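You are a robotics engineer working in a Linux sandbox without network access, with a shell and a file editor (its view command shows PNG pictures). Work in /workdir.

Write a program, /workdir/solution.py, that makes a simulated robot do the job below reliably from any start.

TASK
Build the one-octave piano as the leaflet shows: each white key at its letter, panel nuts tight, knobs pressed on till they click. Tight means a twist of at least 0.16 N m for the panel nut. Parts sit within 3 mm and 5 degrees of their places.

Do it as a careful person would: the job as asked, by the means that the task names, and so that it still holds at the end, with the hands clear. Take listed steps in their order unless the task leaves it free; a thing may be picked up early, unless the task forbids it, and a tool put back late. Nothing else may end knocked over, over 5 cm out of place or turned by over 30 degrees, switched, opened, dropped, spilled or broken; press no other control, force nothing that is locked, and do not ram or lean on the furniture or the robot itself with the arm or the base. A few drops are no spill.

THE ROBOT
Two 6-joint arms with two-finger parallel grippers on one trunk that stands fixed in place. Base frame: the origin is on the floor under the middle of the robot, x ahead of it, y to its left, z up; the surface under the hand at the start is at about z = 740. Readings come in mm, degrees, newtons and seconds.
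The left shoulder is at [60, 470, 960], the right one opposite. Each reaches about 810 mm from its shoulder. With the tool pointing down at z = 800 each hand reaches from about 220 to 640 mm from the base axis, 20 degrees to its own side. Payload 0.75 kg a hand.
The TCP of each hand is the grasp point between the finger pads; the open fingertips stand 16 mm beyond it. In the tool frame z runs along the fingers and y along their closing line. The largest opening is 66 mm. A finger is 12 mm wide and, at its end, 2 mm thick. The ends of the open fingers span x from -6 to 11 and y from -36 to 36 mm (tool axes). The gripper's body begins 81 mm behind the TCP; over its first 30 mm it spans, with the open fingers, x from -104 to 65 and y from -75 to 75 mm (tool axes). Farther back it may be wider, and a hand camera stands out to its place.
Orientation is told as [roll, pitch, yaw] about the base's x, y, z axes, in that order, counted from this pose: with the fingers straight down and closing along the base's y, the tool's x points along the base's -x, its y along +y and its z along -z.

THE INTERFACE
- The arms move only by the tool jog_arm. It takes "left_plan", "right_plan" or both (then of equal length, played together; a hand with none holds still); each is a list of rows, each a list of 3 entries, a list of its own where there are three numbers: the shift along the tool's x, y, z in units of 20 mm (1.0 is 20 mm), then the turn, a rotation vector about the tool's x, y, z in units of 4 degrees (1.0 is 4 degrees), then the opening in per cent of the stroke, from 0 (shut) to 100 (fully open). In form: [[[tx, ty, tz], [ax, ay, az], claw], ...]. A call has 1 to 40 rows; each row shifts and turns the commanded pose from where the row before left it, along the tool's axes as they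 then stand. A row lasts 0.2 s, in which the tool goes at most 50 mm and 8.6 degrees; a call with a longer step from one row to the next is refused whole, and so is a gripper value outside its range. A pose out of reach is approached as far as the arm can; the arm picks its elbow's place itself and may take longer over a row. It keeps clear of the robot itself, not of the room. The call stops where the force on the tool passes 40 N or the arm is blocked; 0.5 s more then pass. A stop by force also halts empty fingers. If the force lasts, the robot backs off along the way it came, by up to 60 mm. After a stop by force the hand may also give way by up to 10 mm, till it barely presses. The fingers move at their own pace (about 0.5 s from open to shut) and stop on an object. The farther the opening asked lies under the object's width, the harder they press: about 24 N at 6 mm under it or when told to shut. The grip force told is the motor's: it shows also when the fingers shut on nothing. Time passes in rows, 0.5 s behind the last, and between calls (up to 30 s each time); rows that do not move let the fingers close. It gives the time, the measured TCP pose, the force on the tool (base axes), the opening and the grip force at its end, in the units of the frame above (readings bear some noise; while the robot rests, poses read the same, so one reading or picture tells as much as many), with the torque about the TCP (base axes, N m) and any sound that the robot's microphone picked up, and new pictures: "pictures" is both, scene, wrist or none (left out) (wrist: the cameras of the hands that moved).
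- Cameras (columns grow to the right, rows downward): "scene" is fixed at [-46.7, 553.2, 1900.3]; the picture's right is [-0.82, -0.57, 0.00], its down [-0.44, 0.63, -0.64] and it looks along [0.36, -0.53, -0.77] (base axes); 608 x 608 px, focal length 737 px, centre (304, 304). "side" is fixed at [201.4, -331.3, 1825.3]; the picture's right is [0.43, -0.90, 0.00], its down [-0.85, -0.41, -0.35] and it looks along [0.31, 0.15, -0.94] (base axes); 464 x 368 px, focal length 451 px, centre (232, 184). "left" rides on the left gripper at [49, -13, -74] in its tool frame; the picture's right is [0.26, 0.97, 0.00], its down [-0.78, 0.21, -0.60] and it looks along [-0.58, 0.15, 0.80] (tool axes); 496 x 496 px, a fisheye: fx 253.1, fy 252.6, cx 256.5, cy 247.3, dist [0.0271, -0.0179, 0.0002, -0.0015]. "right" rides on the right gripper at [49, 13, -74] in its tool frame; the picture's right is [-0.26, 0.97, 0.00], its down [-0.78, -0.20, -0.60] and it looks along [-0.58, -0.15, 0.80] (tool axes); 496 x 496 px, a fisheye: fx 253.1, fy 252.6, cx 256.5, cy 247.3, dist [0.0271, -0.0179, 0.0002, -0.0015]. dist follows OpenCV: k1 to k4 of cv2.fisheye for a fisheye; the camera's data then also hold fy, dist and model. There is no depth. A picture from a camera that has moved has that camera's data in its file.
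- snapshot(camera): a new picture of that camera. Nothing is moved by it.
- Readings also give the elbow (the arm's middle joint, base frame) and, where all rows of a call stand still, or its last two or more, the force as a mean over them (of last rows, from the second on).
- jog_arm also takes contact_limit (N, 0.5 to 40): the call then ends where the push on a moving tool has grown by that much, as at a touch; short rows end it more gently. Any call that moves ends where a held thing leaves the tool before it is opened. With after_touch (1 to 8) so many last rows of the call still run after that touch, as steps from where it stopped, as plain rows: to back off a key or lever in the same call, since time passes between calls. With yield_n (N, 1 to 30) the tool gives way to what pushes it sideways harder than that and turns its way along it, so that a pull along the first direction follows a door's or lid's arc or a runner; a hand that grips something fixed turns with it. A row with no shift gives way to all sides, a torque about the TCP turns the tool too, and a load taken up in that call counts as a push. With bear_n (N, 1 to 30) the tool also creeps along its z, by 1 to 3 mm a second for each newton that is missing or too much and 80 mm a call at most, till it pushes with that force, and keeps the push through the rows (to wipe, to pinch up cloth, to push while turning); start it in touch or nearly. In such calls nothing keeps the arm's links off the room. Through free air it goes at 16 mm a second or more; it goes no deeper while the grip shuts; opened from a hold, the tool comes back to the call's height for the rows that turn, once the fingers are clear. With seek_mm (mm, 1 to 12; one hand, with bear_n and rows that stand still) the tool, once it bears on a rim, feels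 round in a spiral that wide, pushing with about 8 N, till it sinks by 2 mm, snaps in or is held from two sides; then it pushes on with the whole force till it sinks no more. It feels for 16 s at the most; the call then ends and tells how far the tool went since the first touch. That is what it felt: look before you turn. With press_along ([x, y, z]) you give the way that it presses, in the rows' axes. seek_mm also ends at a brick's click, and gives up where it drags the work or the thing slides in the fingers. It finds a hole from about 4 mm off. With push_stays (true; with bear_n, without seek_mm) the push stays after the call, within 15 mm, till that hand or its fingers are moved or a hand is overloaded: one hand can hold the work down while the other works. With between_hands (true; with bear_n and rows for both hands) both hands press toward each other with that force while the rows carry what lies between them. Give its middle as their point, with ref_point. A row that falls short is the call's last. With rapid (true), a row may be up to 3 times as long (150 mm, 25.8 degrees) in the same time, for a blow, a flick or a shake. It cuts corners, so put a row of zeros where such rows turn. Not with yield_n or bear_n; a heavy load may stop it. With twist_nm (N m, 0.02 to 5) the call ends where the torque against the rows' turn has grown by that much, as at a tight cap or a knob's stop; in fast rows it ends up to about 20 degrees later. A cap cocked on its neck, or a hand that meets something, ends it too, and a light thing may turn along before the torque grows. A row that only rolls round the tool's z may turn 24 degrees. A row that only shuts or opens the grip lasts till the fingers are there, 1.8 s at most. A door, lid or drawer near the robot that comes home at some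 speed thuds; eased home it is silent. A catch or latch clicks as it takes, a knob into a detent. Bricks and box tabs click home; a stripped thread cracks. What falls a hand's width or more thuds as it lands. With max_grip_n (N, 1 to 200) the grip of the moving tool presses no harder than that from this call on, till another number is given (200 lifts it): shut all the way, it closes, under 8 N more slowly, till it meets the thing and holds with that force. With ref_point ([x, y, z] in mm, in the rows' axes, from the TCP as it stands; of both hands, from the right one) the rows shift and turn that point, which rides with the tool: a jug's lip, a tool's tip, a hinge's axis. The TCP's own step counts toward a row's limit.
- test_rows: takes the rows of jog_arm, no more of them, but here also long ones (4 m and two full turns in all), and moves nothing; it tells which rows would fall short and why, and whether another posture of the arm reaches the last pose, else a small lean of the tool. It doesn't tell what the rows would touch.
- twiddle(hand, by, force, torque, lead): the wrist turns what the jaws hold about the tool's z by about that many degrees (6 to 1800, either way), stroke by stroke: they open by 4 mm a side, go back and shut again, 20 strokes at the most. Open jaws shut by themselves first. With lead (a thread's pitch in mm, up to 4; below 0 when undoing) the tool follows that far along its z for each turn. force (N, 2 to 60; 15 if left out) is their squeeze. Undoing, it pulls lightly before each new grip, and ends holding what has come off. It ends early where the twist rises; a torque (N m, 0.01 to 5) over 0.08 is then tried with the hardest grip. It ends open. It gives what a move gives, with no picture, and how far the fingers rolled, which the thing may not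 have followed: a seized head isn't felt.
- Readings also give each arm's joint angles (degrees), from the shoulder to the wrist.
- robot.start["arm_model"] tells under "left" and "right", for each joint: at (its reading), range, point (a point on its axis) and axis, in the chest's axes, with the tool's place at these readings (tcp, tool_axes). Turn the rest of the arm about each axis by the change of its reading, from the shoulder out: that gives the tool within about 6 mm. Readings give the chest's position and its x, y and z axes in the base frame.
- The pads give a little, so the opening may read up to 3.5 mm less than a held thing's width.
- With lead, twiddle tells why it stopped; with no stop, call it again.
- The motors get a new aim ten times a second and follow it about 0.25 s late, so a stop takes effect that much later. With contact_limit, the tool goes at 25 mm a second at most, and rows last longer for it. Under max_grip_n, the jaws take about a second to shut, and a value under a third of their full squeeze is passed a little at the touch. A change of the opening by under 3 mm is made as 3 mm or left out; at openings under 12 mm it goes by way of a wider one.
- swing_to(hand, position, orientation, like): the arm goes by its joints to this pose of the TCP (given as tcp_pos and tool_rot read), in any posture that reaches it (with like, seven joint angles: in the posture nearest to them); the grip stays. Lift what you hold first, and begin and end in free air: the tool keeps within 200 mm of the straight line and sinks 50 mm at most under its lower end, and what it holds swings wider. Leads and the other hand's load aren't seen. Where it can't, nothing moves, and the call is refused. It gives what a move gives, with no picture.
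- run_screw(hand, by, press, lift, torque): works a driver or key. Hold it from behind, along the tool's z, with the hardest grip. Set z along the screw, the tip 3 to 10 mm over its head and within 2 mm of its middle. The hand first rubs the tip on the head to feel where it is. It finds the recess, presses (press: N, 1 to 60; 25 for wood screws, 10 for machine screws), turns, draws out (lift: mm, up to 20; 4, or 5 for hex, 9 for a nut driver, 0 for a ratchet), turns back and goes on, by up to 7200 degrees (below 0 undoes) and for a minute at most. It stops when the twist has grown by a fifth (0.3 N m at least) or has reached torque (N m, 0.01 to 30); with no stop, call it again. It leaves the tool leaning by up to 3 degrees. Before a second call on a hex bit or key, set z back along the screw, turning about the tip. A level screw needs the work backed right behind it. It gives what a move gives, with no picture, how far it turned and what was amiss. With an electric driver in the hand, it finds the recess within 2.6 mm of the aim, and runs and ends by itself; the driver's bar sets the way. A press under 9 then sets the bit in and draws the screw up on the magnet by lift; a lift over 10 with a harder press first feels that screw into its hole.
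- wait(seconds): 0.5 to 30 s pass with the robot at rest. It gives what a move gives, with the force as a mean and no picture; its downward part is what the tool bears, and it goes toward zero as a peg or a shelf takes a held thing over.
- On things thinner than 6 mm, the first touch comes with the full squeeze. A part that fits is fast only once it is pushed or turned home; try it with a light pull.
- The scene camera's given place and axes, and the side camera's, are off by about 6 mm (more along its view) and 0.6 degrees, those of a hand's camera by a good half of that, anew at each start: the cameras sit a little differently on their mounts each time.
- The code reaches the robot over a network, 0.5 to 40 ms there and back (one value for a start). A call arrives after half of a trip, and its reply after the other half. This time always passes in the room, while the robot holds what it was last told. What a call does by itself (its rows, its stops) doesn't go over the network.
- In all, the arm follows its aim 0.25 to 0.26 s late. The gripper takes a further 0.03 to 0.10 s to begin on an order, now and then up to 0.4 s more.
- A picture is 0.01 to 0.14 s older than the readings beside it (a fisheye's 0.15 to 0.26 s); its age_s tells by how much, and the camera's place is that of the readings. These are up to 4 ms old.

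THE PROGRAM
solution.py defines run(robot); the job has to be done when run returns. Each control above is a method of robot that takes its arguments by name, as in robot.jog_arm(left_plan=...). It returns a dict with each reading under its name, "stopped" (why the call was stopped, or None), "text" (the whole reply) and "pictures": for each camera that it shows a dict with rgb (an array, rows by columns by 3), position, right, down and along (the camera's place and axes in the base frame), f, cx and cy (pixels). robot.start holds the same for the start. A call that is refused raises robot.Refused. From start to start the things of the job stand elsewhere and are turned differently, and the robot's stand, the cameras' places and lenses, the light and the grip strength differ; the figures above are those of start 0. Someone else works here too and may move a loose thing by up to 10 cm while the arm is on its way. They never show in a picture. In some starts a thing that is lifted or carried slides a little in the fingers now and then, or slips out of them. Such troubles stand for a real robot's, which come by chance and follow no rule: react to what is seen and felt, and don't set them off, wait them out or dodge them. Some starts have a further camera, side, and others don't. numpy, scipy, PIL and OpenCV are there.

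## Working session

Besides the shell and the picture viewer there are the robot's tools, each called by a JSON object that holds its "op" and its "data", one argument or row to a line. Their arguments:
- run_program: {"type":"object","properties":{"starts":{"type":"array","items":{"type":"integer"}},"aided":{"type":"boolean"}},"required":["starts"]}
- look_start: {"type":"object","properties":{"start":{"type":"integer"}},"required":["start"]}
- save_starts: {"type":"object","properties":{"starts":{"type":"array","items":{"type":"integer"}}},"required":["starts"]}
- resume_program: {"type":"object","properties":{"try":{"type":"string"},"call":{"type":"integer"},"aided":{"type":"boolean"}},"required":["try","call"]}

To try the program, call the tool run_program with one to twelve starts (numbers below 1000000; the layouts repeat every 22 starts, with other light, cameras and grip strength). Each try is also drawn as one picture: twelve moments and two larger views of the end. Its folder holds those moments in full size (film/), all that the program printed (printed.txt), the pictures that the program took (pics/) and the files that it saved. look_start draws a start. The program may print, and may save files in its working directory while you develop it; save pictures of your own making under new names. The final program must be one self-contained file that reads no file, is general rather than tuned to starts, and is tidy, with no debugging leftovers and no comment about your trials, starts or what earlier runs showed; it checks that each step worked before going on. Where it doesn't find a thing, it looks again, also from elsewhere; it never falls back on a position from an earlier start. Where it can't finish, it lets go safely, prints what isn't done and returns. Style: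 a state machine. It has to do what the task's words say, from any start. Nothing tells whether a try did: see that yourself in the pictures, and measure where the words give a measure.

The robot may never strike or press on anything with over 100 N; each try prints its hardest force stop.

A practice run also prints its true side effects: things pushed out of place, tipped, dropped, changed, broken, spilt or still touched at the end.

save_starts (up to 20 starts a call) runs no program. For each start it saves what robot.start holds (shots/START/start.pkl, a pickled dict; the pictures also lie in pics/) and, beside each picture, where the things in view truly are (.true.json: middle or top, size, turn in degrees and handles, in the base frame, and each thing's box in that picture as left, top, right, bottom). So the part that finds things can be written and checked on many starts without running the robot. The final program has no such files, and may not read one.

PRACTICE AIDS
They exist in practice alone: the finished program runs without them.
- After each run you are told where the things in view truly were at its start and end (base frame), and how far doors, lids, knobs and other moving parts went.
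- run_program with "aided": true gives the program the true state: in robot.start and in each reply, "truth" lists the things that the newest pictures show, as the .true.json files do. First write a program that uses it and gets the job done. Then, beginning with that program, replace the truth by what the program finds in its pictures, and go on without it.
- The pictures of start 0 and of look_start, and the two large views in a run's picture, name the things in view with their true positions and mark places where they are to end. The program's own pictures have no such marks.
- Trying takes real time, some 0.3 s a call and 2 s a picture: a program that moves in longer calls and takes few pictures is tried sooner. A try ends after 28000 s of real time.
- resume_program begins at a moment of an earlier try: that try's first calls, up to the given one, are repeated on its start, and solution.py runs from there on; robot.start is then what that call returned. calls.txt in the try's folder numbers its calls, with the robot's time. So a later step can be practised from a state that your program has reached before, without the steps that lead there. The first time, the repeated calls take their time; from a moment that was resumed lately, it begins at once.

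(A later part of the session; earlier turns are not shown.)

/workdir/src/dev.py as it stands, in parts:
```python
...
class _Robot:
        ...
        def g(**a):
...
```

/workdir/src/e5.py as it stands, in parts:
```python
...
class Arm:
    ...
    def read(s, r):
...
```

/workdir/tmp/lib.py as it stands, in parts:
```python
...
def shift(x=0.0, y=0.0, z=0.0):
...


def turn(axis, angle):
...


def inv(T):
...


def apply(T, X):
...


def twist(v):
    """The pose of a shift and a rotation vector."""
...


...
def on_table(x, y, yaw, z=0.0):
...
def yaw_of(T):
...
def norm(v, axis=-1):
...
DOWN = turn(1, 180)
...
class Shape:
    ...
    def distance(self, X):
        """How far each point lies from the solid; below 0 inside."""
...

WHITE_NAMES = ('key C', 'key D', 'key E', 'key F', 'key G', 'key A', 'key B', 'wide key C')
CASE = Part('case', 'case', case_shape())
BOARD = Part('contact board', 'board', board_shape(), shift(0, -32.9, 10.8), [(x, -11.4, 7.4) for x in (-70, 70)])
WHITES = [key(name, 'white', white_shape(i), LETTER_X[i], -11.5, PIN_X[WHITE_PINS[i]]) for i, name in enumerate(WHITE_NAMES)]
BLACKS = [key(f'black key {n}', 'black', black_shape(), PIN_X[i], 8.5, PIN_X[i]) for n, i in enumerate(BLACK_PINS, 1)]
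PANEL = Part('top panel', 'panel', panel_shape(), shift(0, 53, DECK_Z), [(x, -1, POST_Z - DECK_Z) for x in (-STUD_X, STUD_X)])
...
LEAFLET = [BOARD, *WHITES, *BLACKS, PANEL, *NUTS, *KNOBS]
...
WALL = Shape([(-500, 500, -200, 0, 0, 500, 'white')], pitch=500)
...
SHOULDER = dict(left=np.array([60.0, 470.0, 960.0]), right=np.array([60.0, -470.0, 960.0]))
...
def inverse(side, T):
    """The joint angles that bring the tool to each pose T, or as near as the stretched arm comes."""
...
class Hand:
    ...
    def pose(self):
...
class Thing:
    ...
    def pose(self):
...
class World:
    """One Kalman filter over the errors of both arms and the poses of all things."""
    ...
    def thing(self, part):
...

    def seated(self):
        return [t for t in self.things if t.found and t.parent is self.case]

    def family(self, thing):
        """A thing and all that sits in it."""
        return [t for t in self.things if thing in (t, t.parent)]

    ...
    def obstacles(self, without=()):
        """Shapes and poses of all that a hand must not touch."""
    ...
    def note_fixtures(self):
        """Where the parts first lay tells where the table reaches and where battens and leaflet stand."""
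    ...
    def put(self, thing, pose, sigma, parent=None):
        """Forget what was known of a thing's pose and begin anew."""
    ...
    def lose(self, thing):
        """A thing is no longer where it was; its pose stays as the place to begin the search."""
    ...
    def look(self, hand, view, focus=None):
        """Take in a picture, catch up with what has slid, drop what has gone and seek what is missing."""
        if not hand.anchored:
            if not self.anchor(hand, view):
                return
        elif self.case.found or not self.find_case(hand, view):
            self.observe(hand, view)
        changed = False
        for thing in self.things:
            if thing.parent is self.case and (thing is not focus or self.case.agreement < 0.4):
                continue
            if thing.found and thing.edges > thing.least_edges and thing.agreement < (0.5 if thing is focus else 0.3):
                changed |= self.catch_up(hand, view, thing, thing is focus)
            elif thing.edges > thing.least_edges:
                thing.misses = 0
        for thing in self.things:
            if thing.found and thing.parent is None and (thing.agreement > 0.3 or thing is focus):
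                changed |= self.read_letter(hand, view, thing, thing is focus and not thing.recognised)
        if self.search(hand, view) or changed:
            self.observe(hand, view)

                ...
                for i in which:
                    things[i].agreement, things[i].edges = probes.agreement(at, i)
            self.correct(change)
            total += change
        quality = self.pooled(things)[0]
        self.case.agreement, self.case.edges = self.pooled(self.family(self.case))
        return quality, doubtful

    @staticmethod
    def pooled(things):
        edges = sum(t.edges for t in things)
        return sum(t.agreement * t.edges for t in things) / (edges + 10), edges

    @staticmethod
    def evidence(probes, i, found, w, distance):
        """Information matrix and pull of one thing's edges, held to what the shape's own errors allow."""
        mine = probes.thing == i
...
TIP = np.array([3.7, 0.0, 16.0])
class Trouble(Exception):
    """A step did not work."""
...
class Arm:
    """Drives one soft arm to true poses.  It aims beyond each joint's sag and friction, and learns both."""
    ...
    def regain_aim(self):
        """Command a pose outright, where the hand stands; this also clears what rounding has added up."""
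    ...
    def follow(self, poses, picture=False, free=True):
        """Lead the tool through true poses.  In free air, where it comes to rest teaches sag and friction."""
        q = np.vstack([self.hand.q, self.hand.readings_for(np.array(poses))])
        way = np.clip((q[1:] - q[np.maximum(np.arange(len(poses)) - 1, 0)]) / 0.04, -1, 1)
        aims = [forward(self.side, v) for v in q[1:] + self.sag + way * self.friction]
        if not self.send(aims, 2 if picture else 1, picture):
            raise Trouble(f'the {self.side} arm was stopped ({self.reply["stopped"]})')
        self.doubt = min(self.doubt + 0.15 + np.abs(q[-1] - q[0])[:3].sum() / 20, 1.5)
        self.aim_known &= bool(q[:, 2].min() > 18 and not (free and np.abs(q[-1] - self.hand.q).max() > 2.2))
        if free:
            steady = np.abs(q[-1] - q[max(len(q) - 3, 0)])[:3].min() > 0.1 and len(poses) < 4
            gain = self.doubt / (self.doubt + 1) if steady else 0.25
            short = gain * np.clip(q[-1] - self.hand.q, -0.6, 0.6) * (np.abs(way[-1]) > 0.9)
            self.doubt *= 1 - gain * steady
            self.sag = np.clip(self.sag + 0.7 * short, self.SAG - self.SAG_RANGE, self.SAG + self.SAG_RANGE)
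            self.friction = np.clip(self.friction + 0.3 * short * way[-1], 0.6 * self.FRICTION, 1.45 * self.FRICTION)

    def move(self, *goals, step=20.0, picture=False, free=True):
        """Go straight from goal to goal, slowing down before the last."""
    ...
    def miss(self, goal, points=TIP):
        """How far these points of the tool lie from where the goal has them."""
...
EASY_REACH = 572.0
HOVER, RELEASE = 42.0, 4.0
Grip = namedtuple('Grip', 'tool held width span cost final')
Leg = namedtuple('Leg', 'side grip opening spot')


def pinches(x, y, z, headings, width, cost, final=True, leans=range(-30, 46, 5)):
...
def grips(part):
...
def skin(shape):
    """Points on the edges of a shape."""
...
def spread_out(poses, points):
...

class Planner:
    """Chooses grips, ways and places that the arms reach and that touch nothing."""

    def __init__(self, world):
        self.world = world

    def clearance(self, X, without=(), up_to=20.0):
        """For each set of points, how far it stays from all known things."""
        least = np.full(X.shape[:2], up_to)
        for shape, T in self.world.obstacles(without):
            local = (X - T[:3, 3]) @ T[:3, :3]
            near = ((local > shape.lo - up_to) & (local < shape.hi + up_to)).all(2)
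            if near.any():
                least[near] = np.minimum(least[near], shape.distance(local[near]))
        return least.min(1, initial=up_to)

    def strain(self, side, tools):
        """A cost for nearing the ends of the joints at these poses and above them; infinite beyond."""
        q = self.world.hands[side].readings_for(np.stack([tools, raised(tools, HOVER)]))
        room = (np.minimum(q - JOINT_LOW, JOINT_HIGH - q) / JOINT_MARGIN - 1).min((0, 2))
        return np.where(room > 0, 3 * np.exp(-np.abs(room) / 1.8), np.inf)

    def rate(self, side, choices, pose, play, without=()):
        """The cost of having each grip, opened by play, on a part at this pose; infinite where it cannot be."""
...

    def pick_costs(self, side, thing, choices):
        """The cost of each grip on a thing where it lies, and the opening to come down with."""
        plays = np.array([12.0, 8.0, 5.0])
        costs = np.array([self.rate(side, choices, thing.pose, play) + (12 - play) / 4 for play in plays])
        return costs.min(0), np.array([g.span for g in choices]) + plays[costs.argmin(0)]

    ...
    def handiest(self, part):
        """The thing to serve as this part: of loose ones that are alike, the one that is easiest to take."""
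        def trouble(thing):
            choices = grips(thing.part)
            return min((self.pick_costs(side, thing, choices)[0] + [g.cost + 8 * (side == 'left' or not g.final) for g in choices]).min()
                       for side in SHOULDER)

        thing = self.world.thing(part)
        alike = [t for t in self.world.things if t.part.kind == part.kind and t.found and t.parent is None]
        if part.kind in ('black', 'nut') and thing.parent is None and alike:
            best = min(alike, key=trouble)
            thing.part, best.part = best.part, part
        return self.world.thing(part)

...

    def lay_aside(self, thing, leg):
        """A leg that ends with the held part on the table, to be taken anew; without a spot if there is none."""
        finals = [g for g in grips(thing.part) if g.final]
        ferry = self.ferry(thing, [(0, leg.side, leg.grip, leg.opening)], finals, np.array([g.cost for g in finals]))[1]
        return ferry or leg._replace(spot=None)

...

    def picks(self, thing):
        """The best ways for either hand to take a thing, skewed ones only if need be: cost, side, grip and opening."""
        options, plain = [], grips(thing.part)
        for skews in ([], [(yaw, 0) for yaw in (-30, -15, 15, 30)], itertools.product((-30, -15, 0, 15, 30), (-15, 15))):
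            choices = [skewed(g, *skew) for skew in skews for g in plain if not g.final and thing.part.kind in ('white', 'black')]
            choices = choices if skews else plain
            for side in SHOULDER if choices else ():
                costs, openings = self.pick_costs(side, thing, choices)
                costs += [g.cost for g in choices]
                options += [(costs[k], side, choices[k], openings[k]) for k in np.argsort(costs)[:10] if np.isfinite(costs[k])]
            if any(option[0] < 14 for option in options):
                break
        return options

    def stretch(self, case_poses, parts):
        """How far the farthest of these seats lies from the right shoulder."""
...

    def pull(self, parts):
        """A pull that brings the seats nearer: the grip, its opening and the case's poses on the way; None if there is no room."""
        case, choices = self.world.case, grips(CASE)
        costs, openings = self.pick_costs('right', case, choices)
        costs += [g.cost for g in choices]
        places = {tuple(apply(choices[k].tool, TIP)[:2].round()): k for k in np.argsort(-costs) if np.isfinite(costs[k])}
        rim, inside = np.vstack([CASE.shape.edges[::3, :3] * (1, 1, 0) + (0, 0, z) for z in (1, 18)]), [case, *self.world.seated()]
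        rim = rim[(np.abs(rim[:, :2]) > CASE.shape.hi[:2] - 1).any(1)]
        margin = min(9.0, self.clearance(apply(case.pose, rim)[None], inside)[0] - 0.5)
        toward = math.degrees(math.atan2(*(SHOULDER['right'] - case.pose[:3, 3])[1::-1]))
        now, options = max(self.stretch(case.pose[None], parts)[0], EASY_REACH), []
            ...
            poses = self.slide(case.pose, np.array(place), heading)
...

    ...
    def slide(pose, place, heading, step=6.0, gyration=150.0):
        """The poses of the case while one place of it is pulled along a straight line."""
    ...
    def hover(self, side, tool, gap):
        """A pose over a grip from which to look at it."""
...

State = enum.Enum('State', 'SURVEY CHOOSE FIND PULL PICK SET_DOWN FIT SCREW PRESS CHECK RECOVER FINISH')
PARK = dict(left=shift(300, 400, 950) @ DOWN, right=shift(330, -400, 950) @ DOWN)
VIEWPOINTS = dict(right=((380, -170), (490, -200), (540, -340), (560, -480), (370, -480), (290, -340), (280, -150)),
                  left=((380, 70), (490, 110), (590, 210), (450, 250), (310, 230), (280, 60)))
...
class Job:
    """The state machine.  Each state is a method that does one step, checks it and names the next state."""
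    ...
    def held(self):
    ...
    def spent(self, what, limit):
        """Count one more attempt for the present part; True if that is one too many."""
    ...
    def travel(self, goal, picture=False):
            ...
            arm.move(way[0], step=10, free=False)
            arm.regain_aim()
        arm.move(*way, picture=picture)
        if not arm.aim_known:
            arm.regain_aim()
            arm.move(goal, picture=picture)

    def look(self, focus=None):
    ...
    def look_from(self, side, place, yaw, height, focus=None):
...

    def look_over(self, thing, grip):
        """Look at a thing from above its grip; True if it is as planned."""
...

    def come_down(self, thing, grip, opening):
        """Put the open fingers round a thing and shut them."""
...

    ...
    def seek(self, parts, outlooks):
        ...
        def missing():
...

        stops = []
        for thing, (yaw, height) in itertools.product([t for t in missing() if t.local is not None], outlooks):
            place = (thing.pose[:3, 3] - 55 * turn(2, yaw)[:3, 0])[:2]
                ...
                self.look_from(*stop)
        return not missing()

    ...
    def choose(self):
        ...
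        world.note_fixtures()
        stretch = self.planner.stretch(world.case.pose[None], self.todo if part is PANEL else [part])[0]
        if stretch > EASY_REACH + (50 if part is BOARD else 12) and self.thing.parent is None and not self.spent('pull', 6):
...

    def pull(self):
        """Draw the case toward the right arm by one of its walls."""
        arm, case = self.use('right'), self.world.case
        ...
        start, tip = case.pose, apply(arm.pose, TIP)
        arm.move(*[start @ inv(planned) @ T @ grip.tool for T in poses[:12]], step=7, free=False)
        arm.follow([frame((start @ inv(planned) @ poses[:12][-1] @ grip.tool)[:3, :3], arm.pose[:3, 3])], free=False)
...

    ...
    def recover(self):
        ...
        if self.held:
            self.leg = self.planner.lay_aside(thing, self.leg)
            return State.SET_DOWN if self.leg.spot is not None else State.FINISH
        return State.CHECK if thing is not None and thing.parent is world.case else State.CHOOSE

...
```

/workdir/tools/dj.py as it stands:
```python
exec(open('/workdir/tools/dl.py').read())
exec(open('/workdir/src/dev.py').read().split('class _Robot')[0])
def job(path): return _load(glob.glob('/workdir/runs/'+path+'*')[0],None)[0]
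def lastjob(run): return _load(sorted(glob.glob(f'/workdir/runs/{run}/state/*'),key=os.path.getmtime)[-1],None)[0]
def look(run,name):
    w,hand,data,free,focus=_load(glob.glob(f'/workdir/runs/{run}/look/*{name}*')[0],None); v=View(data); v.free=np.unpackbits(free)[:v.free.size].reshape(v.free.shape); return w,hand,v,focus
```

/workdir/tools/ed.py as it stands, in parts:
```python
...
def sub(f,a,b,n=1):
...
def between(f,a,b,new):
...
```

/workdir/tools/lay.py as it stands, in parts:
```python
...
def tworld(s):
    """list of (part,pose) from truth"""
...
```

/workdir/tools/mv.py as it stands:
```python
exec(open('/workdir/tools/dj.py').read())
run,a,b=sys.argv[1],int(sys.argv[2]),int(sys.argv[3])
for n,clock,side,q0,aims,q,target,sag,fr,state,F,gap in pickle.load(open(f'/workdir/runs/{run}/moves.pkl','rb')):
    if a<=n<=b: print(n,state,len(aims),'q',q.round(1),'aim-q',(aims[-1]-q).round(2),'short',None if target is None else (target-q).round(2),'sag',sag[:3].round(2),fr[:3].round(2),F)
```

```bash
cd /workdir; python tools/mv.py 026_start7 609 621 | cut -c1-150; sed -n '612,622p' runs/026_start7/calls.txt | cut -c1-200; python tools/mv.py 026_start3 496 508 | cut -c1-150;  sed -n '498,508p' runs/026_start3/calls.txt | cut -c1-200; python tools/mv.py 026_start0 872 883 | cut -c1-150;
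```

```text
609 PICK 3 q [-48.5  67.1  40.7  30.1  60.1 115.9] aim-q [ 0.01 -2.68  0.13  0.23 -0.32 -0.09] short [ 0.01 -0.85  0.19  0.3  -0.3  -0.29] sag [-0.   
610 SET_DOWN 7 q [-48.5  63.5  40.9  29.1  63.4 117.9] aim-q [-0.02 -2.4  -0.5  -0.03 -0.08  0.18] short [-0.02 -0.56  0.23  0.05 -0.06 -0.02] sag [-0
613 SET_DOWN 57 q [-42.2  47.9  73.8 -32.5  59.4 -78.9] aim-q [ -2.99   3.07  -7.53   4.02 -13.62 -35.06] short [ -2.99   3.49  -7.14   4.09 -13.46 -3
614 SET_DOWN 2 q [-40.9  50.5  73.  -37.6  61.2 -73.6] aim-q [ -3.03   1.63  -4.91   0.14 -17.89 -31.24] short [ -2.88   1.9   -4.11   0.07 -17.57 -31
615 SET_DOWN 2 q [-41.4  52.   72.  -37.2  59.9 -73.8] aim-q [ -2.94   1.79  -5.33   1.15 -16.71 -32.32] short [ -2.6    1.69  -4.17   0.88 -16.26 -31
616 SET_DOWN 2 q [-41.6  52.9  71.5 -36.4  59.5 -74.1] aim-q [ -2.92   2.12  -6.01   1.75 -16.03 -33.25] short [ -2.58   1.86  -4.63   1.35 -15.59 -32
617 SET_DOWN 2 q [-41.3  53.1  70.8 -35.7  59.7 -75.2] aim-q [ -3.3    2.62  -6.     1.66 -16.11 -32.72] short [ -2.96   2.26  -4.57   1.26 -15.66 -32
619 SET_DOWN 4 q [-38.5  52.5  69.8 -26.3  77.5 -49.5] aim-q [ -2.96  -2.86   1.34  -8.52 -16.77 -27.18] short [ -2.84  -1.1    1.52  -8.91 -16.62 -26
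620 PICK 21 q [-1.4 17.4 89.   2.2 74.7 33.2] aim-q [-14.96 -35.43  40.1    0.11  -6.01 -47.31] short [-15.06 -33.66  40.27  -0.29  -5.86 -47.21] sag 
621 PICK 24 q [55.7 51.3 56.6  2.7 68.4  1.9] aim-q [ 0.12 -0.4  -1.24 -0.05  0.54 -0.12] short [-0.01 -0.12 -0.41 -0.29  0.44  0.09] sag [ 0.02 -1.07
612 1117.9 s jog_arm
613 1122.2 s jog_arm
614 1123.8 s jog_arm
615 1125.3 s jog_arm
616 1126.8 s jog_arm
617 1128.4 s jog_arm
618 1130.3 s jog_arm
619 1132.4 s jog_arm
620 1138.2 s jog_arm
621 1143.9 s jog_arm
622 1152.5 s jog_arm
497 SET_DOWN 59 q [-33.9  41.   89.  -33.5  60.6 -61.9] aim-q [ -4.3   -3.9    5.65  -8.04 -15.37 -19.46] short [ -4.24  -3.65   6.22  -7.9  -15.44 -1
498 SET_DOWN 2 q [-33.5  42.7  89.1 -35.3  58.9 -59.5] aim-q [ -4.7   -5.56   6.53  -8.23 -15.72 -19.16] short [ -4.49  -3.95   6.72  -7.95 -15.68 -19
499 SET_DOWN 2 q [-33.9  43.4  89.1 -34.6  58.  -59.9] aim-q [ -4.65  -5.33   6.16  -8.28 -15.28 -19.82] short [ -4.31  -3.35   5.99  -7.89 -14.99 -19
500 SET_DOWN 2 q [-34.2  43.9  89.  -33.8  57.5 -61.4] aim-q [ -4.57  -5.06   5.72  -8.11 -14.94 -19.51] short [ -4.23  -2.73   5.26  -7.72 -14.5  -19
501 SET_DOWN 2 q [-34.1  43.8  88.8 -33.9  57.1 -60.9] aim-q [ -4.78  -4.64   5.64  -7.58 -14.71 -20.37] short [ -4.44  -2.01   5.11  -7.18 -14.26 -19
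503 SET_DOWN 4 q [-31.8  46.2  79.6 -23.8  72.3 -44.4] aim-q [ -2.5   -6.89  10.12  -9.69 -14.1  -18.2 ] short [ -2.37  -4.27   9.59  -9.58 -13.94 -17
504 PICK 4 q [-31.2  50.   65.3 -14.   87.4 -26.7] aim-q [ -0.71  -8.58  14.07  -9.7  -13.26 -19.05] short [ -0.58  -5.95  14.36  -9.59 -13.11 -18.65]
506 PICK 21 q [-17.4 -18.3 130.1   0.1  66.  -20.6] aim-q [ 0.3  -1.03  0.03  0.18  0.06  0.17] short [ 0.21  1.6  -0.49  0.29  0.22  0.28] sag [-0.12
507 PICK 27 q [ 59.2  59.3  41.8  11.6  79.  103.5] aim-q [-0.06 -0.56 -0.76  0.28 -0.    0.25] short [-0.13 -0.35  0.03  0.1  -0.18  0.29] sag [-0.1 
508 PICK 4 q [ 59.6  58.2  47.4  10.4  72.5 103. ] aim-q [-0.1  -0.72 -0.09  0.13 -0.08 -0.  ] short [ 0.02 -0.42 -0.06 -0.07 -0.05  0.27] sag [-0.12 
498 927.1 s jog_arm
499 928.7 s jog_arm
500 930.2 s jog_arm
501 931.8 s jog_arm
502 933.7 s jog_arm
503 935.7 s jog_arm
504 937.9 s jog_arm
505 938.6 s swing_to
506 943.6 s jog_arm
507 950.0 s jog_arm
508 951.7 s jog_arm
873 SET_DOWN 17 q [16.5 36.  95.3 -2.  30.1 24.1] aim-q [ 0.14  0.04 -0.21 -0.24 -0.04  0.2 ] short [ 0.26 -0.53 -0.49 -0.3   0.32  0.3 ] sag [-0.12 -
874 SET_DOWN 2 q [17.4 36.5 96.6 -6.4 25.9 28. ] aim-q [ 0.28  0.18  0.38 -0.02 -0.31  0.23] short [ 0.18 -0.26  0.23  0.05 -0.    0.24] sag [-0.12 -0
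875 SET_DOWN 2 q [17.1 37.3 95.9 -5.2 25.6 27. ] aim-q [-0.09  0.65 -0.21  0.59 -0.14 -0.37] short [ 0.17  0.36  0.27  0.37  0.16 -0.22] sag [-0.04 -0
876 SET_DOWN 2 q [16.9 37.7 95.1 -3.7 25.7 25.7] aim-q [-0.02  1.53 -0.12  0.68  0.27 -0.47] short [ 0.17  1.08  0.32  0.33  0.41 -0.25] sag [ 0.01 -0
877 SET_DOWN 2 q [16.8 38.  94.5 -3.1 25.9 25. ] aim-q [ 0.3   2.04  0.1   0.83  0.31 -0.49] short [ 0.12  1.47  0.5   0.44  0.27 -0.19] sag [ 0.06 -0
879 SET_DOWN 4 q [17.1 34.3 98.9 -5.5 20.8 27.6] aim-q [-0.21 -0.06 -4.99  2.7   6.86 -2.88] short [-0.27  1.92 -4.59  2.34  6.82 -2.61] sag [ 0.06 -0
880 PICK 10 q [18.6 37.1 86.5 -6.1 48.4 31.2] aim-q [-0.31  2.61 -6.63  1.22  7.04 -1.45] short [-0.37  2.04 -6.84  1.01  7.22 -1.37] sag [ 0.06 -0.7 
881 PICK 4 q [17.8 39.4 81.7 -5.5 50.3 25.1] aim-q [-0.57  2.78 -7.24  1.33  7.37 -1.81] short [-0.46  2.2  -6.78  0.94  7.27 -1.52] sag [ 0.06 -0.7  
882 PICK 3 q [18.6 40.5 83.4 -8.7 46.  29.7] aim-q [-0.16  2.11 -5.99  1.47  6.29 -2.03] short [-0.35  1.54 -5.38  1.36  6.05 -1.93] sag [-0.02 -0.7  
883 PICK 2 q [18.2 41.5 83.2 -7.9 45.1 29.1] aim-q [-0.43  2.49 -6.8   1.76  7.34 -2.44] short [-0.16  1.92 -5.83  1.45  6.89 -2.13] sag [-0.12 -0.7  
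```

```bash
cd /workdir; cp -r lib old/lib_ctx_e; cat tools/mock.py; cat tools/ed.py; cat tools/lay.py | head -40
```

```text
"""mock.py START [events]: runs solution.py on a kinematic mock in tmp/mock"""
import sys, os, json, glob, pickle, shutil
os.environ.setdefault('OPENBLAS_NUM_THREADS','1')
exec(compile(open('/workdir/solution.py').read(),'/workdir/solution.py','exec'))
exec(''.join(l for l in open('/workdir/tools/dl.py').read().split('from montage import montage')[1].split('def draw')[0]))
exec(open('/workdir/tools/lay.py').read().split('\n',1)[1].split('def topmap')[0])
class Refused(Exception): pass
class Mock:
    Refused=Refused
    def __init__(s,n,events):
        st=pickle.load(open(f'/workdir/shots/{n}/start.pkl','rb')); s.st=st; s.rng=np.random.default_rng(n); s.events=events; s.n=0
        s.T={p:T for p,T in tworld(n)}; P=lambda x,y:min(norm(T[:2,3]-(x,y))-.8*p.shape.radius for p,T in s.T.items())
        for p in LEAFLET:
            while p not in s.T:
                x,y=s.rng.uniform(350,560),(s.rng.uniform(-540,-400) if p.kind!='green' else s.rng.uniform(150,280))
                if P(x,y)>p.shape.radius+5: s.T[p]=on_table(x,y,-90)
        s.cmd={h:Arm.reading(st,h) for h in SHOULDER}; s.q={h:inverse(h,s.cmd[h]) for h in SHOULDER}; s.gap=dict(left=66.,right=66.); s.held={}; s.inside={}; s.clock=0
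        s.off={h:s.rng.normal(size=6)*JOINT_DOUBT*.6 for h in SHOULDER}
        s.mount={h:inv(s.cmd[h])@View(st['pictures'][h]).told for h in SHOULDER}; s.rays={}; s.start=s.reply([])
    def tool(s,h): return forward(h,s.q[h]+s.off[h])
    def pic(s,h):
        d=dict(s.st['pictures'][h]); v=View(d); cam=s.tool(h)@s.mount[h]
        if h not in s.rays: r,c=np.indices((496,496)); s.rays[h]=v.rays(np.dstack([c,r]).reshape(-1,2).astype(float))
        scene=[(p.shape,inv(cam)@T) for p,T in s.T.items()]; _,t,f=render(scene,s.rays[h]); col,first=palette(scene)
        im=col[first[t]+f].reshape(496,496,3).astype(np.float32); v.hide_hand(s.mount[h],s.gap[h]); im[cv2.dilate(v.free,np.ones((7,7),np.uint8))==0]=25
        told=forward(h,s.q[h])@s.mount[h]; d.update(rgb=(cv2.GaussianBlur(im,(0,0),.8)+s.rng.normal(size=im.shape)*2).clip(0,255).astype(np.uint8),position=told[:3,3],right=told[:3,0],down=told[:3,1],along=told[:3,2]); return d
    def reply(s,pics,stopped=None,**k):
        r=dict(stopped=stopped,text='',clock=s.clock,pictures={h:s.pic(h) for h in pics},**k); s.n+=1
        for h in SHOULDER:
            T=forward(h,s.q[h]); r.update({h+'_tcp_pos':T[:3,3],h+'_tool_rot':Rotation.from_matrix((T@DOWN)[:3,:3]).as_euler('xyz',degrees=True),h+'_finger_gap':s.gap[h],h+'_contact_force':[0,0,0],h+'_ft_torque':[0,0,0],h+'_joint angles':[0]*7})
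        for e in s.events.get(s.n,()): e(s)
        return r
    def go(s,h):
        a=inverse(h,s.cmd[h])-(0,-.7,-.3,0,-.1,0); f=np.array([.13,.6,.4,.12,.15,.1]); s.q[h]=np.clip(s.q[h],a-f,a+f)
        if h in s.held:
            p,L=s.held[h]; T=s.tool(h)@L; s.T[p]=on_table(*T[:2,3],yaw_of(T)) if p is CASE else T
            for c,L in s.inside.items(): s.T[c]=s.T[CASE]@L
    def drop(s,h):
        p,_=s.held.pop(h); T=s.T[p]
        for o in LEAFLET:
            if p is not CASE and o.kind==p.kind and norm(untwist(inv(s.T[CASE]@o.seat)@T)[:2])<2: s.inside[p]=o.seat; s.T[p]=s.T[CASE]@o.seat; print('  mock: seated',p.name,'at',o.name,untwist(inv(s.T[p])@T)); return
        s.T[p]=on_table(*T[:2,3],yaw_of(T))
    def claw(s,h,g):
        if h in s.held:
            if g>s.gap[h]: s.drop(h); s.gap[h]=g
            return
        if g<1:
            ys=np.arange(-s.gap[h]/2,s.gap[h]/2,.2); X=apply(s.tool(h),np.c_[0*ys+3.7,ys,0*ys+13.5])
            for p,T in s.T.items():
                k=p.shape.distance(apply(inv(T),X))<0
                if k.any():
                    s.gap[h]=k.sum()*.2-1; s.inside.pop(p,None); s.held[h]=(p,shift(y=-ys[k].mean()*(p is not CASE))@inv(s.tool(h))@T); return
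        s.gap[h]=g
    def jog_arm(s,left_plan=None,right_plan=None,pictures='none',**k):
        h,rows=('left',left_plan) if left_plan else ('right',right_plan); assert 1<=len(rows)<=40
        for t,a,c in rows:
            assert norm(np.array(t))<=2.5 and norm(np.array(a[:2]))*4<=8.6 and 0<=c<=100
            s.cmd[h]=s.cmd[h]@twist(np.r_[np.array(t)*20,np.array(a)*4]); s.go(h); s.claw(h,c*.66); s.clock+=.2
        return s.reply([h] if pictures=='wrist' else [])
    def swing_to(s,hand,position,orientation,like):
        s.cmd[hand]=frame(Rotation.from_euler('xyz',orientation,degrees=True).as_matrix(),position)@DOWN; s.go(hand); return s.reply([])
    def snapshot(s,camera): return s.reply([camera])
n=int(sys.argv[1]); d=f'/workdir/tmp/mock{n}'; shutil.rmtree(d,ignore_errors=True); os.makedirs(d); os.chdir(d)
robot=Mock(n,eval(sys.argv[2]) if len(sys.argv)>2 else {}); calibrate_mount=lambda v,told,gap:told
run(robot)
W='/workdir/lib/40_world.py'; A='/workdir/lib/50_arm.py'; P='/workdir/lib/60_plan.py'; J='/workdir/lib/70_job.py'; V='/workdir/lib/20_vision.py'; K='/workdir/lib/15_kit.py'; H='/workdir/lib/00_head.py'; S='/workdir/lib/10_shapes.py'; D='/workdir/src/dev.py'
def sub(f,a,b,n=1):
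    s=open(f).read(); assert s.count(a)>=1,(f,a); assert n==0 or s.count(a)==n,(f,a,s.count(a)); open(f,'w').write(s.replace(a,b))
def between(f,a,b,new):
    s=open(f).read(); assert s.count(a)==1,(a,s.count(a)); i=s.index(a); j=s.index(b,i+1) if b else len(s); open(f,'w').write(s[:i]+new+s[j:])
exec(open('/workdir/tools/dl.py').read())
def tworld(s):
    """list of (part,pose) from truth"""
    T=truth(s); out=[]; wi=0; bi=0
    seen=set()
    sc=json.load(open(f'/workdir/shots/{s%22}/pics/000_scene.true.json'))['things']
    for t in T:
        n=t['name']; x,y=t['centre'][:2]
        if n=='piano case': out.append((CASE,on_table(x,y,t['yaw'])))
        elif n=='contact board': out.append((BOARD,on_table(x,y,t['yaw'])))
        elif n=='top panel': out.append((PANEL,on_table(x,y,t['yaw'],14)))
        elif n=='wide piano key': out.append((WHITES[7],on_table(x,y,t['yaw'])))
        elif n=='white piano key': out.append((WHITES[min(wi,6)],on_table(x,y,t['yaw']))); wi+=1
        elif n=='black piano key': out.append((BLACKS[min(bi,4)],on_table(x,y,t['yaw']))); bi+=1
    return out
def topmap(items,k=0.5,extra=()):
    im=np.full((int(620*k),int(1000*k),3),200,np.uint8)
    f=lambda p:(int((350-p[1])*k),int((800-p[0])*k))
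    for s in SHOULDER.values():
        for r in (600,): cv2.circle(im,f(s),int(r*k),(150,150,255),1)
    for part,T in items:
        for b,c in zip(part.shape.boxes,part.shape.faces[5::6]):
            P=apply(T,[(b[0,i],b[1,j],0) for i,j in ((0,0),(1,0),(1,1),(0,1))])
            cv2.fillConvexPoly(im,np.array([f(p) for p in P]),tuple(float(v)*(1.2 if part.kind=='white' else 1) for v in c[::-1]))
        if part.shape.round: cv2.circle(im,f(T[:3,3]),int(part.shape.hi[0]*k),tuple(float(v) for v in part.shape.faces[5][::-1]),-1)
        if part.kind=='white': cv2.putText(im,part.name[-1],f(apply(T,(0,-51,0))),0,.4,(0,0,255))
    for p in extra: cv2.circle(im,f(p),2,(255,0,255),-1)
    return im
if __name__=='__main__':
    montage([topmap(tworld(s),.375) for s in range(22)],'tmp/a.png',4)
```

```bash
cd /workdir; cat > tmp/e.py <<'E'
exec(open('/workdir/tools/ed.py').read())
sub(P,"""Leg = namedtuple('Leg', 'side grip opening spot')
""","""Leg = namedtuple('Leg', 'side grip opening spot')
Tug = namedtuple('Tug', 'grip opening poses')
""")
sub(P,"""HOVER, RELEASE = 42.0, 4.0
""","""HOVER, RELEASE, ELBOW_ROOM, TUG_STEPS = 42.0, 4.0, 40.0, 12
""")
between(P,"    def lay_aside(self","    def picks(self",'''    def aside(self, thing, picks, reserved=()):
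        """A leg that ends on the table, away from the reserved shapes; None if there is none."""
        finals = [g for g in grips(thing.part) if g.final]
        return self.ferry(thing, picks, finals, np.array([g.cost for g in finals]), reserved)[1]

    def spots(self, thing, reserved):
        """Free places on the table, with a cost for a near neighbour."""
        yaws = [0] if thing.shape.round else range(0, 360, 20)
        poses = np.array([on_table(x, y, yaw) for x in range(290, 620, 25) for y in range(-500, 260, 25) for yaw in yaws])
        X = spread_out(poses, thing.shape.edges[::8, :3])
        fit = (X[:, :, 0].min(1) > self.world.front) & (clearance(X, reserved, ELBOW_ROOM + 1) > ELBOW_ROOM)
        room = self.clearance(X[fit], [thing], 25.0)
        return poses[fit][room > 9], (25 - room[room > 9]) / 8

    def ferry(self, thing, picks, finals, at_seat, reserved=()):
        """The cheapest way, by one of these picks, to a spot where a final grip can be had: its cost and its leg."""
        spots, crowded = self.spots(thing, reserved)
        after = np.array([self.strain('right', spots @ finals[k].tool) + at_seat[k] for k in np.argsort(at_seat)[:12]]).min(0)
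        after = np.where(np.isfinite(after), after, 30 + norm(spots[:, :2, 3] - SHOULDER['right'][:2]) / 20) + crowded
        after += norm(spots[:, :2, 3] - thing.pose[:2, 3]) / 300
        options = []
        for cost, side, grip, opening in picks:
            total = cost / 2 + self.strain(side, spots @ grip.held) + after
            options += [(total[i], Leg(side, grip, opening, spots[i])) for i in np.argsort(total)[:10]]
        best = np.inf, None
        for cost, leg in sorted(options, key=lambda o: o[0])[:40]:
            cost += self.rate(leg.side, [leg.grip._replace(tool=leg.grip.held, span=leg.grip.width)], leg.spot, 10, [thing])[0]
            best = min(best, (cost, leg), key=lambda o: o[0])
        return best

''')
between(P,"    def clearance(self, X","    def strain(",'''    def clearance(self, X, without=(), up_to=20.0):
        return clearance(X, self.world.obstacles(without), up_to)

''')
sub(P,'''class Planner:
''','''def clearance(X, solids, up_to):
    """For each set of points, how far it stays from these shapes at their poses."""
    least = np.full(X.shape[:2], up_to)
    for shape, T in solids:
        local = (X - T[:3, 3]) @ T[:3, :3]
        near = ((local > shape.lo - up_to) & (local < shape.hi + up_to)).all(2)
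        if near.any():
            least[near] = np.minimum(least[near], shape.distance(local[near]))
    return least.min(1, initial=up_to)


def gap_between(thing, solids):
    return clearance(apply(thing.pose, skin(thing.shape))[None], solids, ELBOW_ROOM)[0]


class Planner:
''')
between(P,"    def pull(self, parts)","    @staticmethod",'''    def tugs(self, without=()):
        """All ways to slide the case by one of its walls, each with its cost."""
        case, choices = self.world.case, grips(CASE)
        costs, openings = self.pick_costs('right', case, choices, without)
        costs += [g.cost for g in choices]
        places = {tuple(apply(choices[k].tool, TIP)[:2].round()): k for k in np.argsort(-costs) if np.isfinite(costs[k])}
        rim, inside = np.vstack([CASE.shape.edges[::3, :3] * (1, 1, 0) + (0, 0, z) for z in (1, 18)]), [*self.world.family(case), *without]
        rim = rim[(np.abs(rim[:, :2]) > CASE.shape.hi[:2] - 1).any(1)]
        margin = min(9.0, self.clearance(apply(case.pose, rim)[None], inside)[0] - 0.5)
        for (place, k), heading in itertools.product(places.items(), range(0, 360, 15)):
            poses = self.slide(case.pose, np.array(place), heading)
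            turned = np.abs([yaw_of(inv(self.world.case_at_first) @ T) for T in poses])
            free = (self.clearance(spread_out(poses, rim), inside, 10.0) > margin) & np.isfinite(self.strain('right', poses @ choices[k].tool))
            for n in np.flatnonzero(np.logical_and.accumulate(free & (turned < 22)))[2:]:
                yield 0.6 * n + 0.3 * turned[n] + 2 * costs[k], Tug(choices[k], openings[k], poses[:n + 1])

    def pull(self, parts, without=()):
        """The best tug for bringing these seats nearer; None if there is no room."""
        def far(pose):
            return max(self.stretch(pose[None], parts)[0], EASY_REACH)

        options = sorted(((cost + far(tug.poses[-1]), tug) for cost, tug in self.tugs(without)), key=lambda o: o[0])
        return next((tug for cost, tug in options[:120] if cost < far(self.world.case.pose) - 6 and (without or self.leaves_room(tug))), None)

    def make_room(self, thing):
        """A short tug after which a thing that lies close to the case can be taken; None if there is none."""
        options = sorted((o for o in self.tugs() if gap_between(thing, [(CASE.shape, o[1].poses[-1])]) > 30), key=lambda o: o[0])
        return next((tug for _, tug in options[:120] if self.can_take(thing, tug.poses[-1]) and self.leaves_room(tug)), None)

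    def can_take(self, thing, case_pose):
        """True if a hand could get at a thing, were the case at this pose."""
        case, before = self.world.case, self.world.case.local
        case.local = case_pose
        costs = [self.rate(side, grips(thing.part), thing.pose, 10).min() for side in SHOULDER]
        case.local = before
        return np.isfinite(costs).any()

    def leaves_room(self, tug):
        """True if a tug, even one that goes a little too far, leaves the parts next to the case to be taken."""
        ends = [poses[-1] @ inv(poses[-2]) @ poses[-1] for poses in (tug.poses, tug.poses[:TUG_STEPS])]
        return all(self.can_take(t, T) or not self.can_take(t, self.world.case.pose)
                   for t, T in itertools.product(self.world.loose(), ends) if gap_between(t, [(CASE.shape, T)]) < ELBOW_ROOM)

    def clearing(self, thing, parts):
        """A part that keeps the hands from this thing, or the case from the arm, and a leg that takes it away; None if there is none."""
        movable = [t for t in self.world.loose() if t.part is not PANEL]
        if self.picks(thing):
            tug = self.pull(parts, movable)
            reserved = [(CASE.shape, T) for T in tug.poses[::-3]] if tug else []
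        else:
            reserved, movable = [(thing.shape, thing.pose)], [t for t in movable if t is not thing]
        for other in sorted(movable, key=lambda t: gap_between(t, reserved)):
            leg = self.aside(other, self.picks(other), reserved) if gap_between(other, reserved) < 0.7 * ELBOW_ROOM else None
            if leg:
                return other, leg
        return None

''')
sub(P,"def pick_costs(self, side, thing, choices):","def pick_costs(self, side, thing, choices, without=()):")
sub(P,"self.rate(side, choices, thing.pose, play) + (12","self.rate(side, choices, thing.pose, play, without) + (12")
sub(P,"alike = [t for t in self.world.things if t.part.kind == part.kind and t.found and t.parent is None]","alike = [t for t in self.world.loose() if t.part.kind == part.kind]")
between(W,"    def seated(self):","    def family(",'''    def loose(self):
        return [t for t in self.things[1:] if t.found and t.parent is None]

''')
sub(W,"(0.5 if thing is focus else 0.3):","(0.5 if thing in (focus, self.case) else 0.3):")
between(J,"        stretch = self.planner.stretch(","    def pull(self):",'''        excess = self.planner.stretch(world.case.pose[None], self.todo if part is PANEL else [part])[0] - EASY_REACH
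        excess = 0 if self.thing.parent is world.case else excess - 38 * (part is BOARD)
        self.tug = self.planner.pull(self.todo) if excess > 12 and not self.spent('pull', 8) else None
        if self.tug:
            return State.PULL
        self.leg = self.planner.leg(self.thing)
        return State.PICK if self.leg and excess < (12 if part is PANEL else 45) else State.CLEAR

    def clear(self):
        """Move away what keeps the hands from the next part, or the case from the arm."""
        if not self.spent('clearing', 6):
            clearing = self.planner.clearing(self.thing, self.todo)
            if clearing:
                self.thing, self.leg = clearing
                return State.PICK
            self.tug = None if self.leg else self.planner.make_room(self.thing)
            if self.tug:
                return State.PULL
        if self.leg:
            return State.PICK
        if self.spent('second look', 3):
            return State.FINISH
        self.look_at(self.thing, 60 * self.count[self.todo[0], 'second look'] - 120, 110)
        return State.CHOOSE

''')
sub(J,"CHOOSE FIND PULL","CHOOSE FIND CLEAR PULL")
sub(J,'''        """Draw the case toward the right arm by one of its walls."""''','''        """Slide the case by one of its walls."""''')
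sub(J,"poses[:12]","poses[:TUG_STEPS]",0)
between(J,"    def look_over(self","    def come_down(",'''    def look_at(self, thing, yaw, height):
        """Look at the place of a thing with the nearer hand."""
        place = (thing.pose[:3, 3] - 0.4 * height * turn(2, yaw)[:3, 0])[:2]
        self.look_from('right' if norm(place - SHOULDER['right'][:2]) < 640 else 'left', place, yaw, height, thing if thing.found else None)

    def look_over(self, thing, grip):
        """Look at a thing from above its grip; True if it is as planned."""
        arm, planned, part = self.arm, thing.pose, thing.part
        arm.opening = Arm.FULL_GAP
        self.travel(self.planner.hover(arm.side, planned @ grip.tool, arm.opening), picture=True)
        self.look(thing)
        if thing.found and thing.parent is None and thing.agreement < 0.4 and self.spent('doubt', 1):
            self.count[self.todo[0], 'doubt'] = 0
            self.world.lose(thing)
        moved = norm(apply(thing.pose, skin(part.shape)) - apply(planned, skin(part.shape))).max()
        return thing.found and thing.part is part and moved < 12 and (thing.agreement >= 0.4 or thing.parent is not None)

''')
between(J,"        stops = []\n","        return not missing()",'''        for thing, outlook in itertools.product([t for t in missing() if t.local is not None], outlooks):
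            if not thing.found:
                self.look_at(thing, *outlook)
        sides = sorted(VIEWPOINTS, key=lambda side: side != self.arm.side)
        for outlook, side in itertools.product(outlooks, sides):
            for place in VIEWPOINTS[side]:
                if missing():
                    self.look_from(side, place, *outlook)
''')
sub(J,'''            arm.regain_aim()
            arm.move(goal, picture=picture)
''','''            arm.regain_aim()
            arm.move(goal, picture=picture)
        if norm(arm.miss(goal)) > 15:
            raise Trouble(f'the {arm.side} hand did not get where it was sent')
''')
sub(J,'''            self.leg = self.planner.lay_aside(thing, self.leg)
            return State.SET_DOWN if self.leg.spot is not None else State.FINISH
''','''            self.leg = self.planner.aside(thing, [(0, *self.leg[:3])]) or self.leg._replace(spot=None)
            return State.FINISH if self.leg.spot is None else State.SET_DOWN
''')
sub(A,'''        if free:
            steady''','''        if free and self.thrust > 22:
            raise Trouble(f'the {self.side} hand has met something')
        if free and self.aim_known and self.thrust < 8:
            steady''')
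E
python tmp/e.py; grep -n "seated()" lib/*.py src/dev.py tools/*.py
cat > tools/p1.py <<'E'
exec(open('/workdir/tools/lay.py').read().split("if __name__")[0])
WALLS={1:-686,2:-642,4:-644,7:-696,12:-634,17:-642}
def make(s,rng):
    w=World({sd:inverse(sd,shift(300,SHOULDER[sd][1]*.9,1000)@DOWN) for sd in SHOULDER})
    for part,T in tworld(s): w.put(w.thing(part),T,[.1]*6)
    ymin=min(t.pose[1,3] for t in w.things if t.found)
    w.fixtures[WALL]=on_table(500,WALLS.get(s,min(-620,ymin-65)),0); w.note_fixtures()
    P=Planner(w)
    for p in LEAFLET:
        while not w.thing(p).found:
            x,y=rng.uniform(350,570),(rng.uniform(-540,-340) if p.kind!='green' else rng.uniform(150,280))
            T=on_table(x,y,-90)
            if P.clearance(apply(T,skin(p.shape))[None],(),40.)[0]>28: w.put(w.thing(p),T,[.1]*6)
    return w
def lean(g): return round(math.degrees(math.asin(np.clip(g.held[2,0],-1,1))))*-1
def sim(s):
    rng=np.random.default_rng(s); w=make(s,rng); j=Job.__new__(Job); j.world=w; P=j.planner=Planner(w); j.todo=list(LEAFLET); j.count=Counter(); j.look_at=lambda *a:None
    out=[]; t0=time.process_time(); st=State.CHOOSE
    while j.todo:
        if st in (State.CHOOSE,State.CLEAR):
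            if st is State.CLEAR: out.append('CLEAR')
            st=getattr(j,st.name.lower())()
        elif st is State.PULL:
            n=min(len(j.tug.poses),TUG_STEPS); T=j.tug.poses[n-1]; w.case.local=T@twist(np.r_[rng.normal(size=2)*3,0,0,0,rng.normal()*2]); out.append('pull%d'%(6*n)); st=State.CHOOSE
        elif st is State.PICK:
            t,leg=j.thing,j.leg; name=t.part.name.replace('black key ','b').replace('wide key C','W').replace('key ','').replace('contact ','').replace('top ','').replace(' knob','').replace(' nut','N')
            if leg.spot is None:
                out.append('%s%s(%.0f)'%(name,':%d'%lean(leg.grip) if lean(leg.grip) else '',P.stretch(w.case.pose[None],[t.part])[0])); t.parent,t.local=w.case,t.part.seat; j.todo.pop(0)
            else: out.append(name+'>'+leg.side[0]+'s'*(leg.grip.span!=leg.grip.width)); t.local=leg.spot
            st=State.CHOOSE
        else: out.append('\n  ** %s %s'%(st.name,j.todo[0].name)); break
    print(s,'%.0fs'%(time.process_time()-t0),' '.join(out),flush=True)
if __name__=='__main__':
    for s in map(int,sys.argv[1:]): sim(s)
E
(python tools/p1.py 0 1 2 3 4 5 6 7 8 9 10 > tmp/p1a.txt 2>&1 &) ; timeout 560 python tools/p1.py 11 12 13 14 15 16 17 18 19 20 21 > tmp/p1b.txt 2>&1; cat tmp/p1a.txt tmp/p1b.txt
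```

```text
0 24s board:-15(605) pull72 pull36 C:10(582) D:15(565) E>l E:-5(549) F>r F:-5(533) G:-5(518) A>l A:-10(504) B:-5(490) W>l W:-15(477) pull72 b1:25(547) b2>l b2:-10(527) b3>l b3:-10(499) b4>r b4(483) b5>l b5:-5(467) pull54 panel(500) leftN(568) rightN(445) red(542) yellow(512) green>l green(485)
1 17s board(522) pull72 C(520) D:5(506) E>l E:-5(493) F:15(480) G:-5(469) A>l A:-5(458) B:-5(448) W>r W:10(440) b1(530) b2(515) b3:-10(493) b4:20(481) b5>ls b5(470) pull36 panel(509) leftN(568) rightN(466) red(547) yellow(522) green>l green(500)
2 18s board(570) pull72 C:5(578) D:10(563) E>l E(548) F:-5(534) G:-5(520) A>ls A(507) B:-5(495) W>l W:-5(484) pull72 b1(547) b2:20(527) b3>l b3:5(499) b4>r b4(482) b5>ls b5(466) pull36 panel(499) leftN(570) rightN(442) red(542) yellow(511) green>l green(483)
3 28s pull42 board:-10(589) pull72 pull36 C:5(569) D:15(555) E>l E:-5(541) F:-10(528) G:-5(516) A>l A:10(504) B:-5(493) W>ls W:-5(484) b1>r b1:5(579) b2>l b2:5(563) b3>l b3:5(541) b4>r b4(527) b5>l b5:5(515) pull72 pull30 panel(511) leftN(566) rightN(471) red(548) yellow(524) green>l green(504)
4 27s board:-10(577) pull72 pull66 C(542) D:10(523) E>l E:-5(506) F:5(488) G:-5(472) A>l A:-5(455) B:-5(440) W>ls W:10(425) b1(547) b2:15(526) b3>l b3(496) b4>l b4(478) b5>l b5(461) pull54 panel(501) leftN(572) rightN(444) red(544) yellow(513) green>l green(485)
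5 41s pull54 board:-5(578) pull60 C:15(601) D:15(585) E>l E:5(569) F:-15(554) G(540) A>l A:-5(526) B:-5(513) W>l W:5(500) pull72 b1:25(563) b2>l b2:5(543) b3>l b3:5(514) b4>r b4(496) b5>l b5:5(479) pull18 CLEAR leftN>r pull60 panel(500) leftN(568) rightN(446) red(542) yellow(513) green>l green(486)
6 32s pull42 board:-15(607) pull72 pull48 C:5(554) D:20(541) E>l E:-10(530) F>r F:-5(519) G:-5(509) A>l A:-10(500) B:5(492) W>l W:15(485) b1:-5(566) b2>l b2:10(552) b3>l b3:10(534) b4>r b4(523) b5>l b5:5(514) pull72 pull48 panel(520) leftN(573) rightN(483) red(556) yellow(533) green>l green(515)
7 17s board(566) pull72 C:5(573) D:5(562) E>l E:5(551) F:-15(540) G:-5(531) A>l A(522) B:-5(515) W>r W:10(508) pull72 b1(527) b2:10(520) b3:-10(511) b4>l b4(507) b5>l b5:-5(505) panel(554) leftN(579) rightN(548) red(578) yellow(569) green>l green(564)
8 19s board(555) pull72 C:5(560) D:15(544) E>l E:-5(528) F:-5(513) G:-5(499) A>l A:-5(485) B:-5(472) W>l W:-5(460) b1(568) b2:15(550) b3>l b3(524) b4>l b4(508) b5>l b5(493) pull54 panel(505) leftN(567) rightN(458) red(545) yellow(518) green>l green(494)
9 17s board(540) pull72 C(549) D:5(539) E>l E(530) F:20(521) G:-5(514) A>l A:-5(508) B:-5(503) W>ls W:-5(499) b1:15(563) b2:25(552) b3>l b3:5(538) b4>r b4(530) b5>ls b5(524) pull72 panel(534) leftN(584) rightN(501) red(569) yellow(548) green>l green(531)
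10 36s pull42 board:-10(590) pull72 pull30 C:10(586) D:20(569) E>l E:-5(553) F>r F:-5(538) G(524) A>l A:-10(510) B:-5(496) W>l W:-10(484) pull72 b1:5(556) b2>l b2:10(537) b3>l b3:10(510) b4>r b4(494) b5>l b5:-10(479) pull72 pull24 panel(518) leftN(576) rightN(476) red(556) yellow(532) green>l green(510)
11 29s pull30 board:-15(596) pull72 pull36 C:5(553) D:10(544) E>l E:5(536) F>r F:-5(529) G(523) A>l A:-5(519) B(515) W>l W:10(512) b1:5(568) b2:10(558) b3>l b3:5(546) b4>l b4(540) b5>l b5(536) pull72 pull42 panel(520) leftN(572) rightN(483) red(556) yellow(533) green>l green(514)
12 36s pull30 board>r pull36 board:-15(624) C:-5(579) pull72 D:-20(540) E>l E:5(544) F:-10(550) G:-10(556) A>l A:-10(563) B(571) W>l W:-5(581) b1>l b1:5(518) b2>l b2:5(523) b3>r b3(532) b4>r b4(541) b5>ls b5:5(550) panel(491) leftN(470) rightN(534) red(463) yellow(477) green>l green(495)
13 20s board(561) pull72 C:-15(561) D:5(551) E>l E(542) F:-5(534) G:-5(526) A>l A:-5(519) B:-5(514) W>l W:10(509) b1>r b1:5(575) b2(564) b3>l b3:5(550) b4>l b4(542) b5>l b5(535) pull72 pull30 panel(521) leftN(571) rightN(488) red(556) yellow(535) green>l green(518)
14 25s board:5(575) pull72 pull72 C(538) D:10(524) E>l E:-5(511) F:-5(499) G:-5(488) A>l A:-5(478) B:5(469) W>l W:-5(460) b1:-10(549) b2:-5(533) b3>l b3(513) b4>l b4(501) b5>l b5:5(490) pull72 panel(526) leftN(578) rightN(490) red(562) yellow(540) green>l green(521)
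15 27s board:-15(613) pull72 pull60 C:15(567) D>l D(552) E>l E:-5(538) F>r F:-5(525) G:-5(513) A>l A:-5(501) B:-5(490) W>ls W:-10(480) b1:5(577) b2:-10(560) b3>l b3:5(537) b4>l b4:5(524) b5>l b5:5(512) pull72 pull60 panel(526) leftN(577) rightN(492) red(561) yellow(540) green>l green(522)
16 18s board(548) pull72 C:10(553) D(537) E>l E:-5(521) F:-5(506) G:-5(492) A>l A(478) B:-5(465) W>r W:10(453) b1:5(561) b2:10(543) b3:20(517) b4:-20(501) b5>l b5(487) pull72 panel(496) leftN(566) rightN(440) red(539) yellow(508) green>l green(481)
17 42s pull72 CLEAR B>r CLEAR F>r pull54 board:10(606) C:-5(562) D:-25(568) E>l E:-10(574) F:-5(582) pull60 G(536) A>l A:-5(548) B:-5(560) W>ls W:-5(574) b1:-10(482) b2:-5(493) b3>l b3:-10(511) b4>l b4:-10(524) b5>l b5:-5(539) panel(474) leftN(429) rightN(539) red(437) yellow(462) green>l green(490)
18 34s pull36 board:-15(634) C:5(575) pull66 D>l D:-10(526) E>l E:-10(536) F>r F:5(547) G:-5(559) A>l A:-5(571) B:-5(585) pull48 W>l W:-10(572) b1:-5(486) b2>l b2:-10(496) b3>l b3:-10(513) b4>l b4(525) b5>r b5:-5(538) panel(475) leftN(435) rightN(535) red(439) yellow(461) green>l green(488)
19 22s board:-15(610) pull72 pull54 C:5(570) D:5(554) E>l E:5(539) F:-15(525) G:-5(511) A>l A:-5(498) B:-5(486) W>l W:10(474) b1:5(578) b2:25(560) b3>l b3(536) b4>r b4(521) b5>l b5(507) pull72 pull36 panel(501) leftN(570) rightN(447) red(544) yellow(514) green>l green(487)
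20 26s board:-10(580) pull72 pull66 C:10(541) D:5(521) E>l E:-5(503) F:-5(484) G:-5(466) A>l A:-5(449) B:-5(432) W>l W:10(416) b1(545) b2>l b2:-5(522) b3>l b3:-5(491) b4>l b4:-5(471) b5>r b5(452) pull48 panel(498) leftN(570) rightN(438) red(542) yellow(509) green>l green(480)
21 17s board:-10(575) pull72 C:5(575) D:10(562) E>l E(550) F:-10(539) G(528) A>ls A:-5(519) B:-5(510) W>l W:-10(503) pull72 b1(523) b2:10(509) b3:-10(492) b4>l b4(482) b5>l b5(474) panel(532) leftN(578) rightN(503) red(565) yellow(546) green>l green(531)
```

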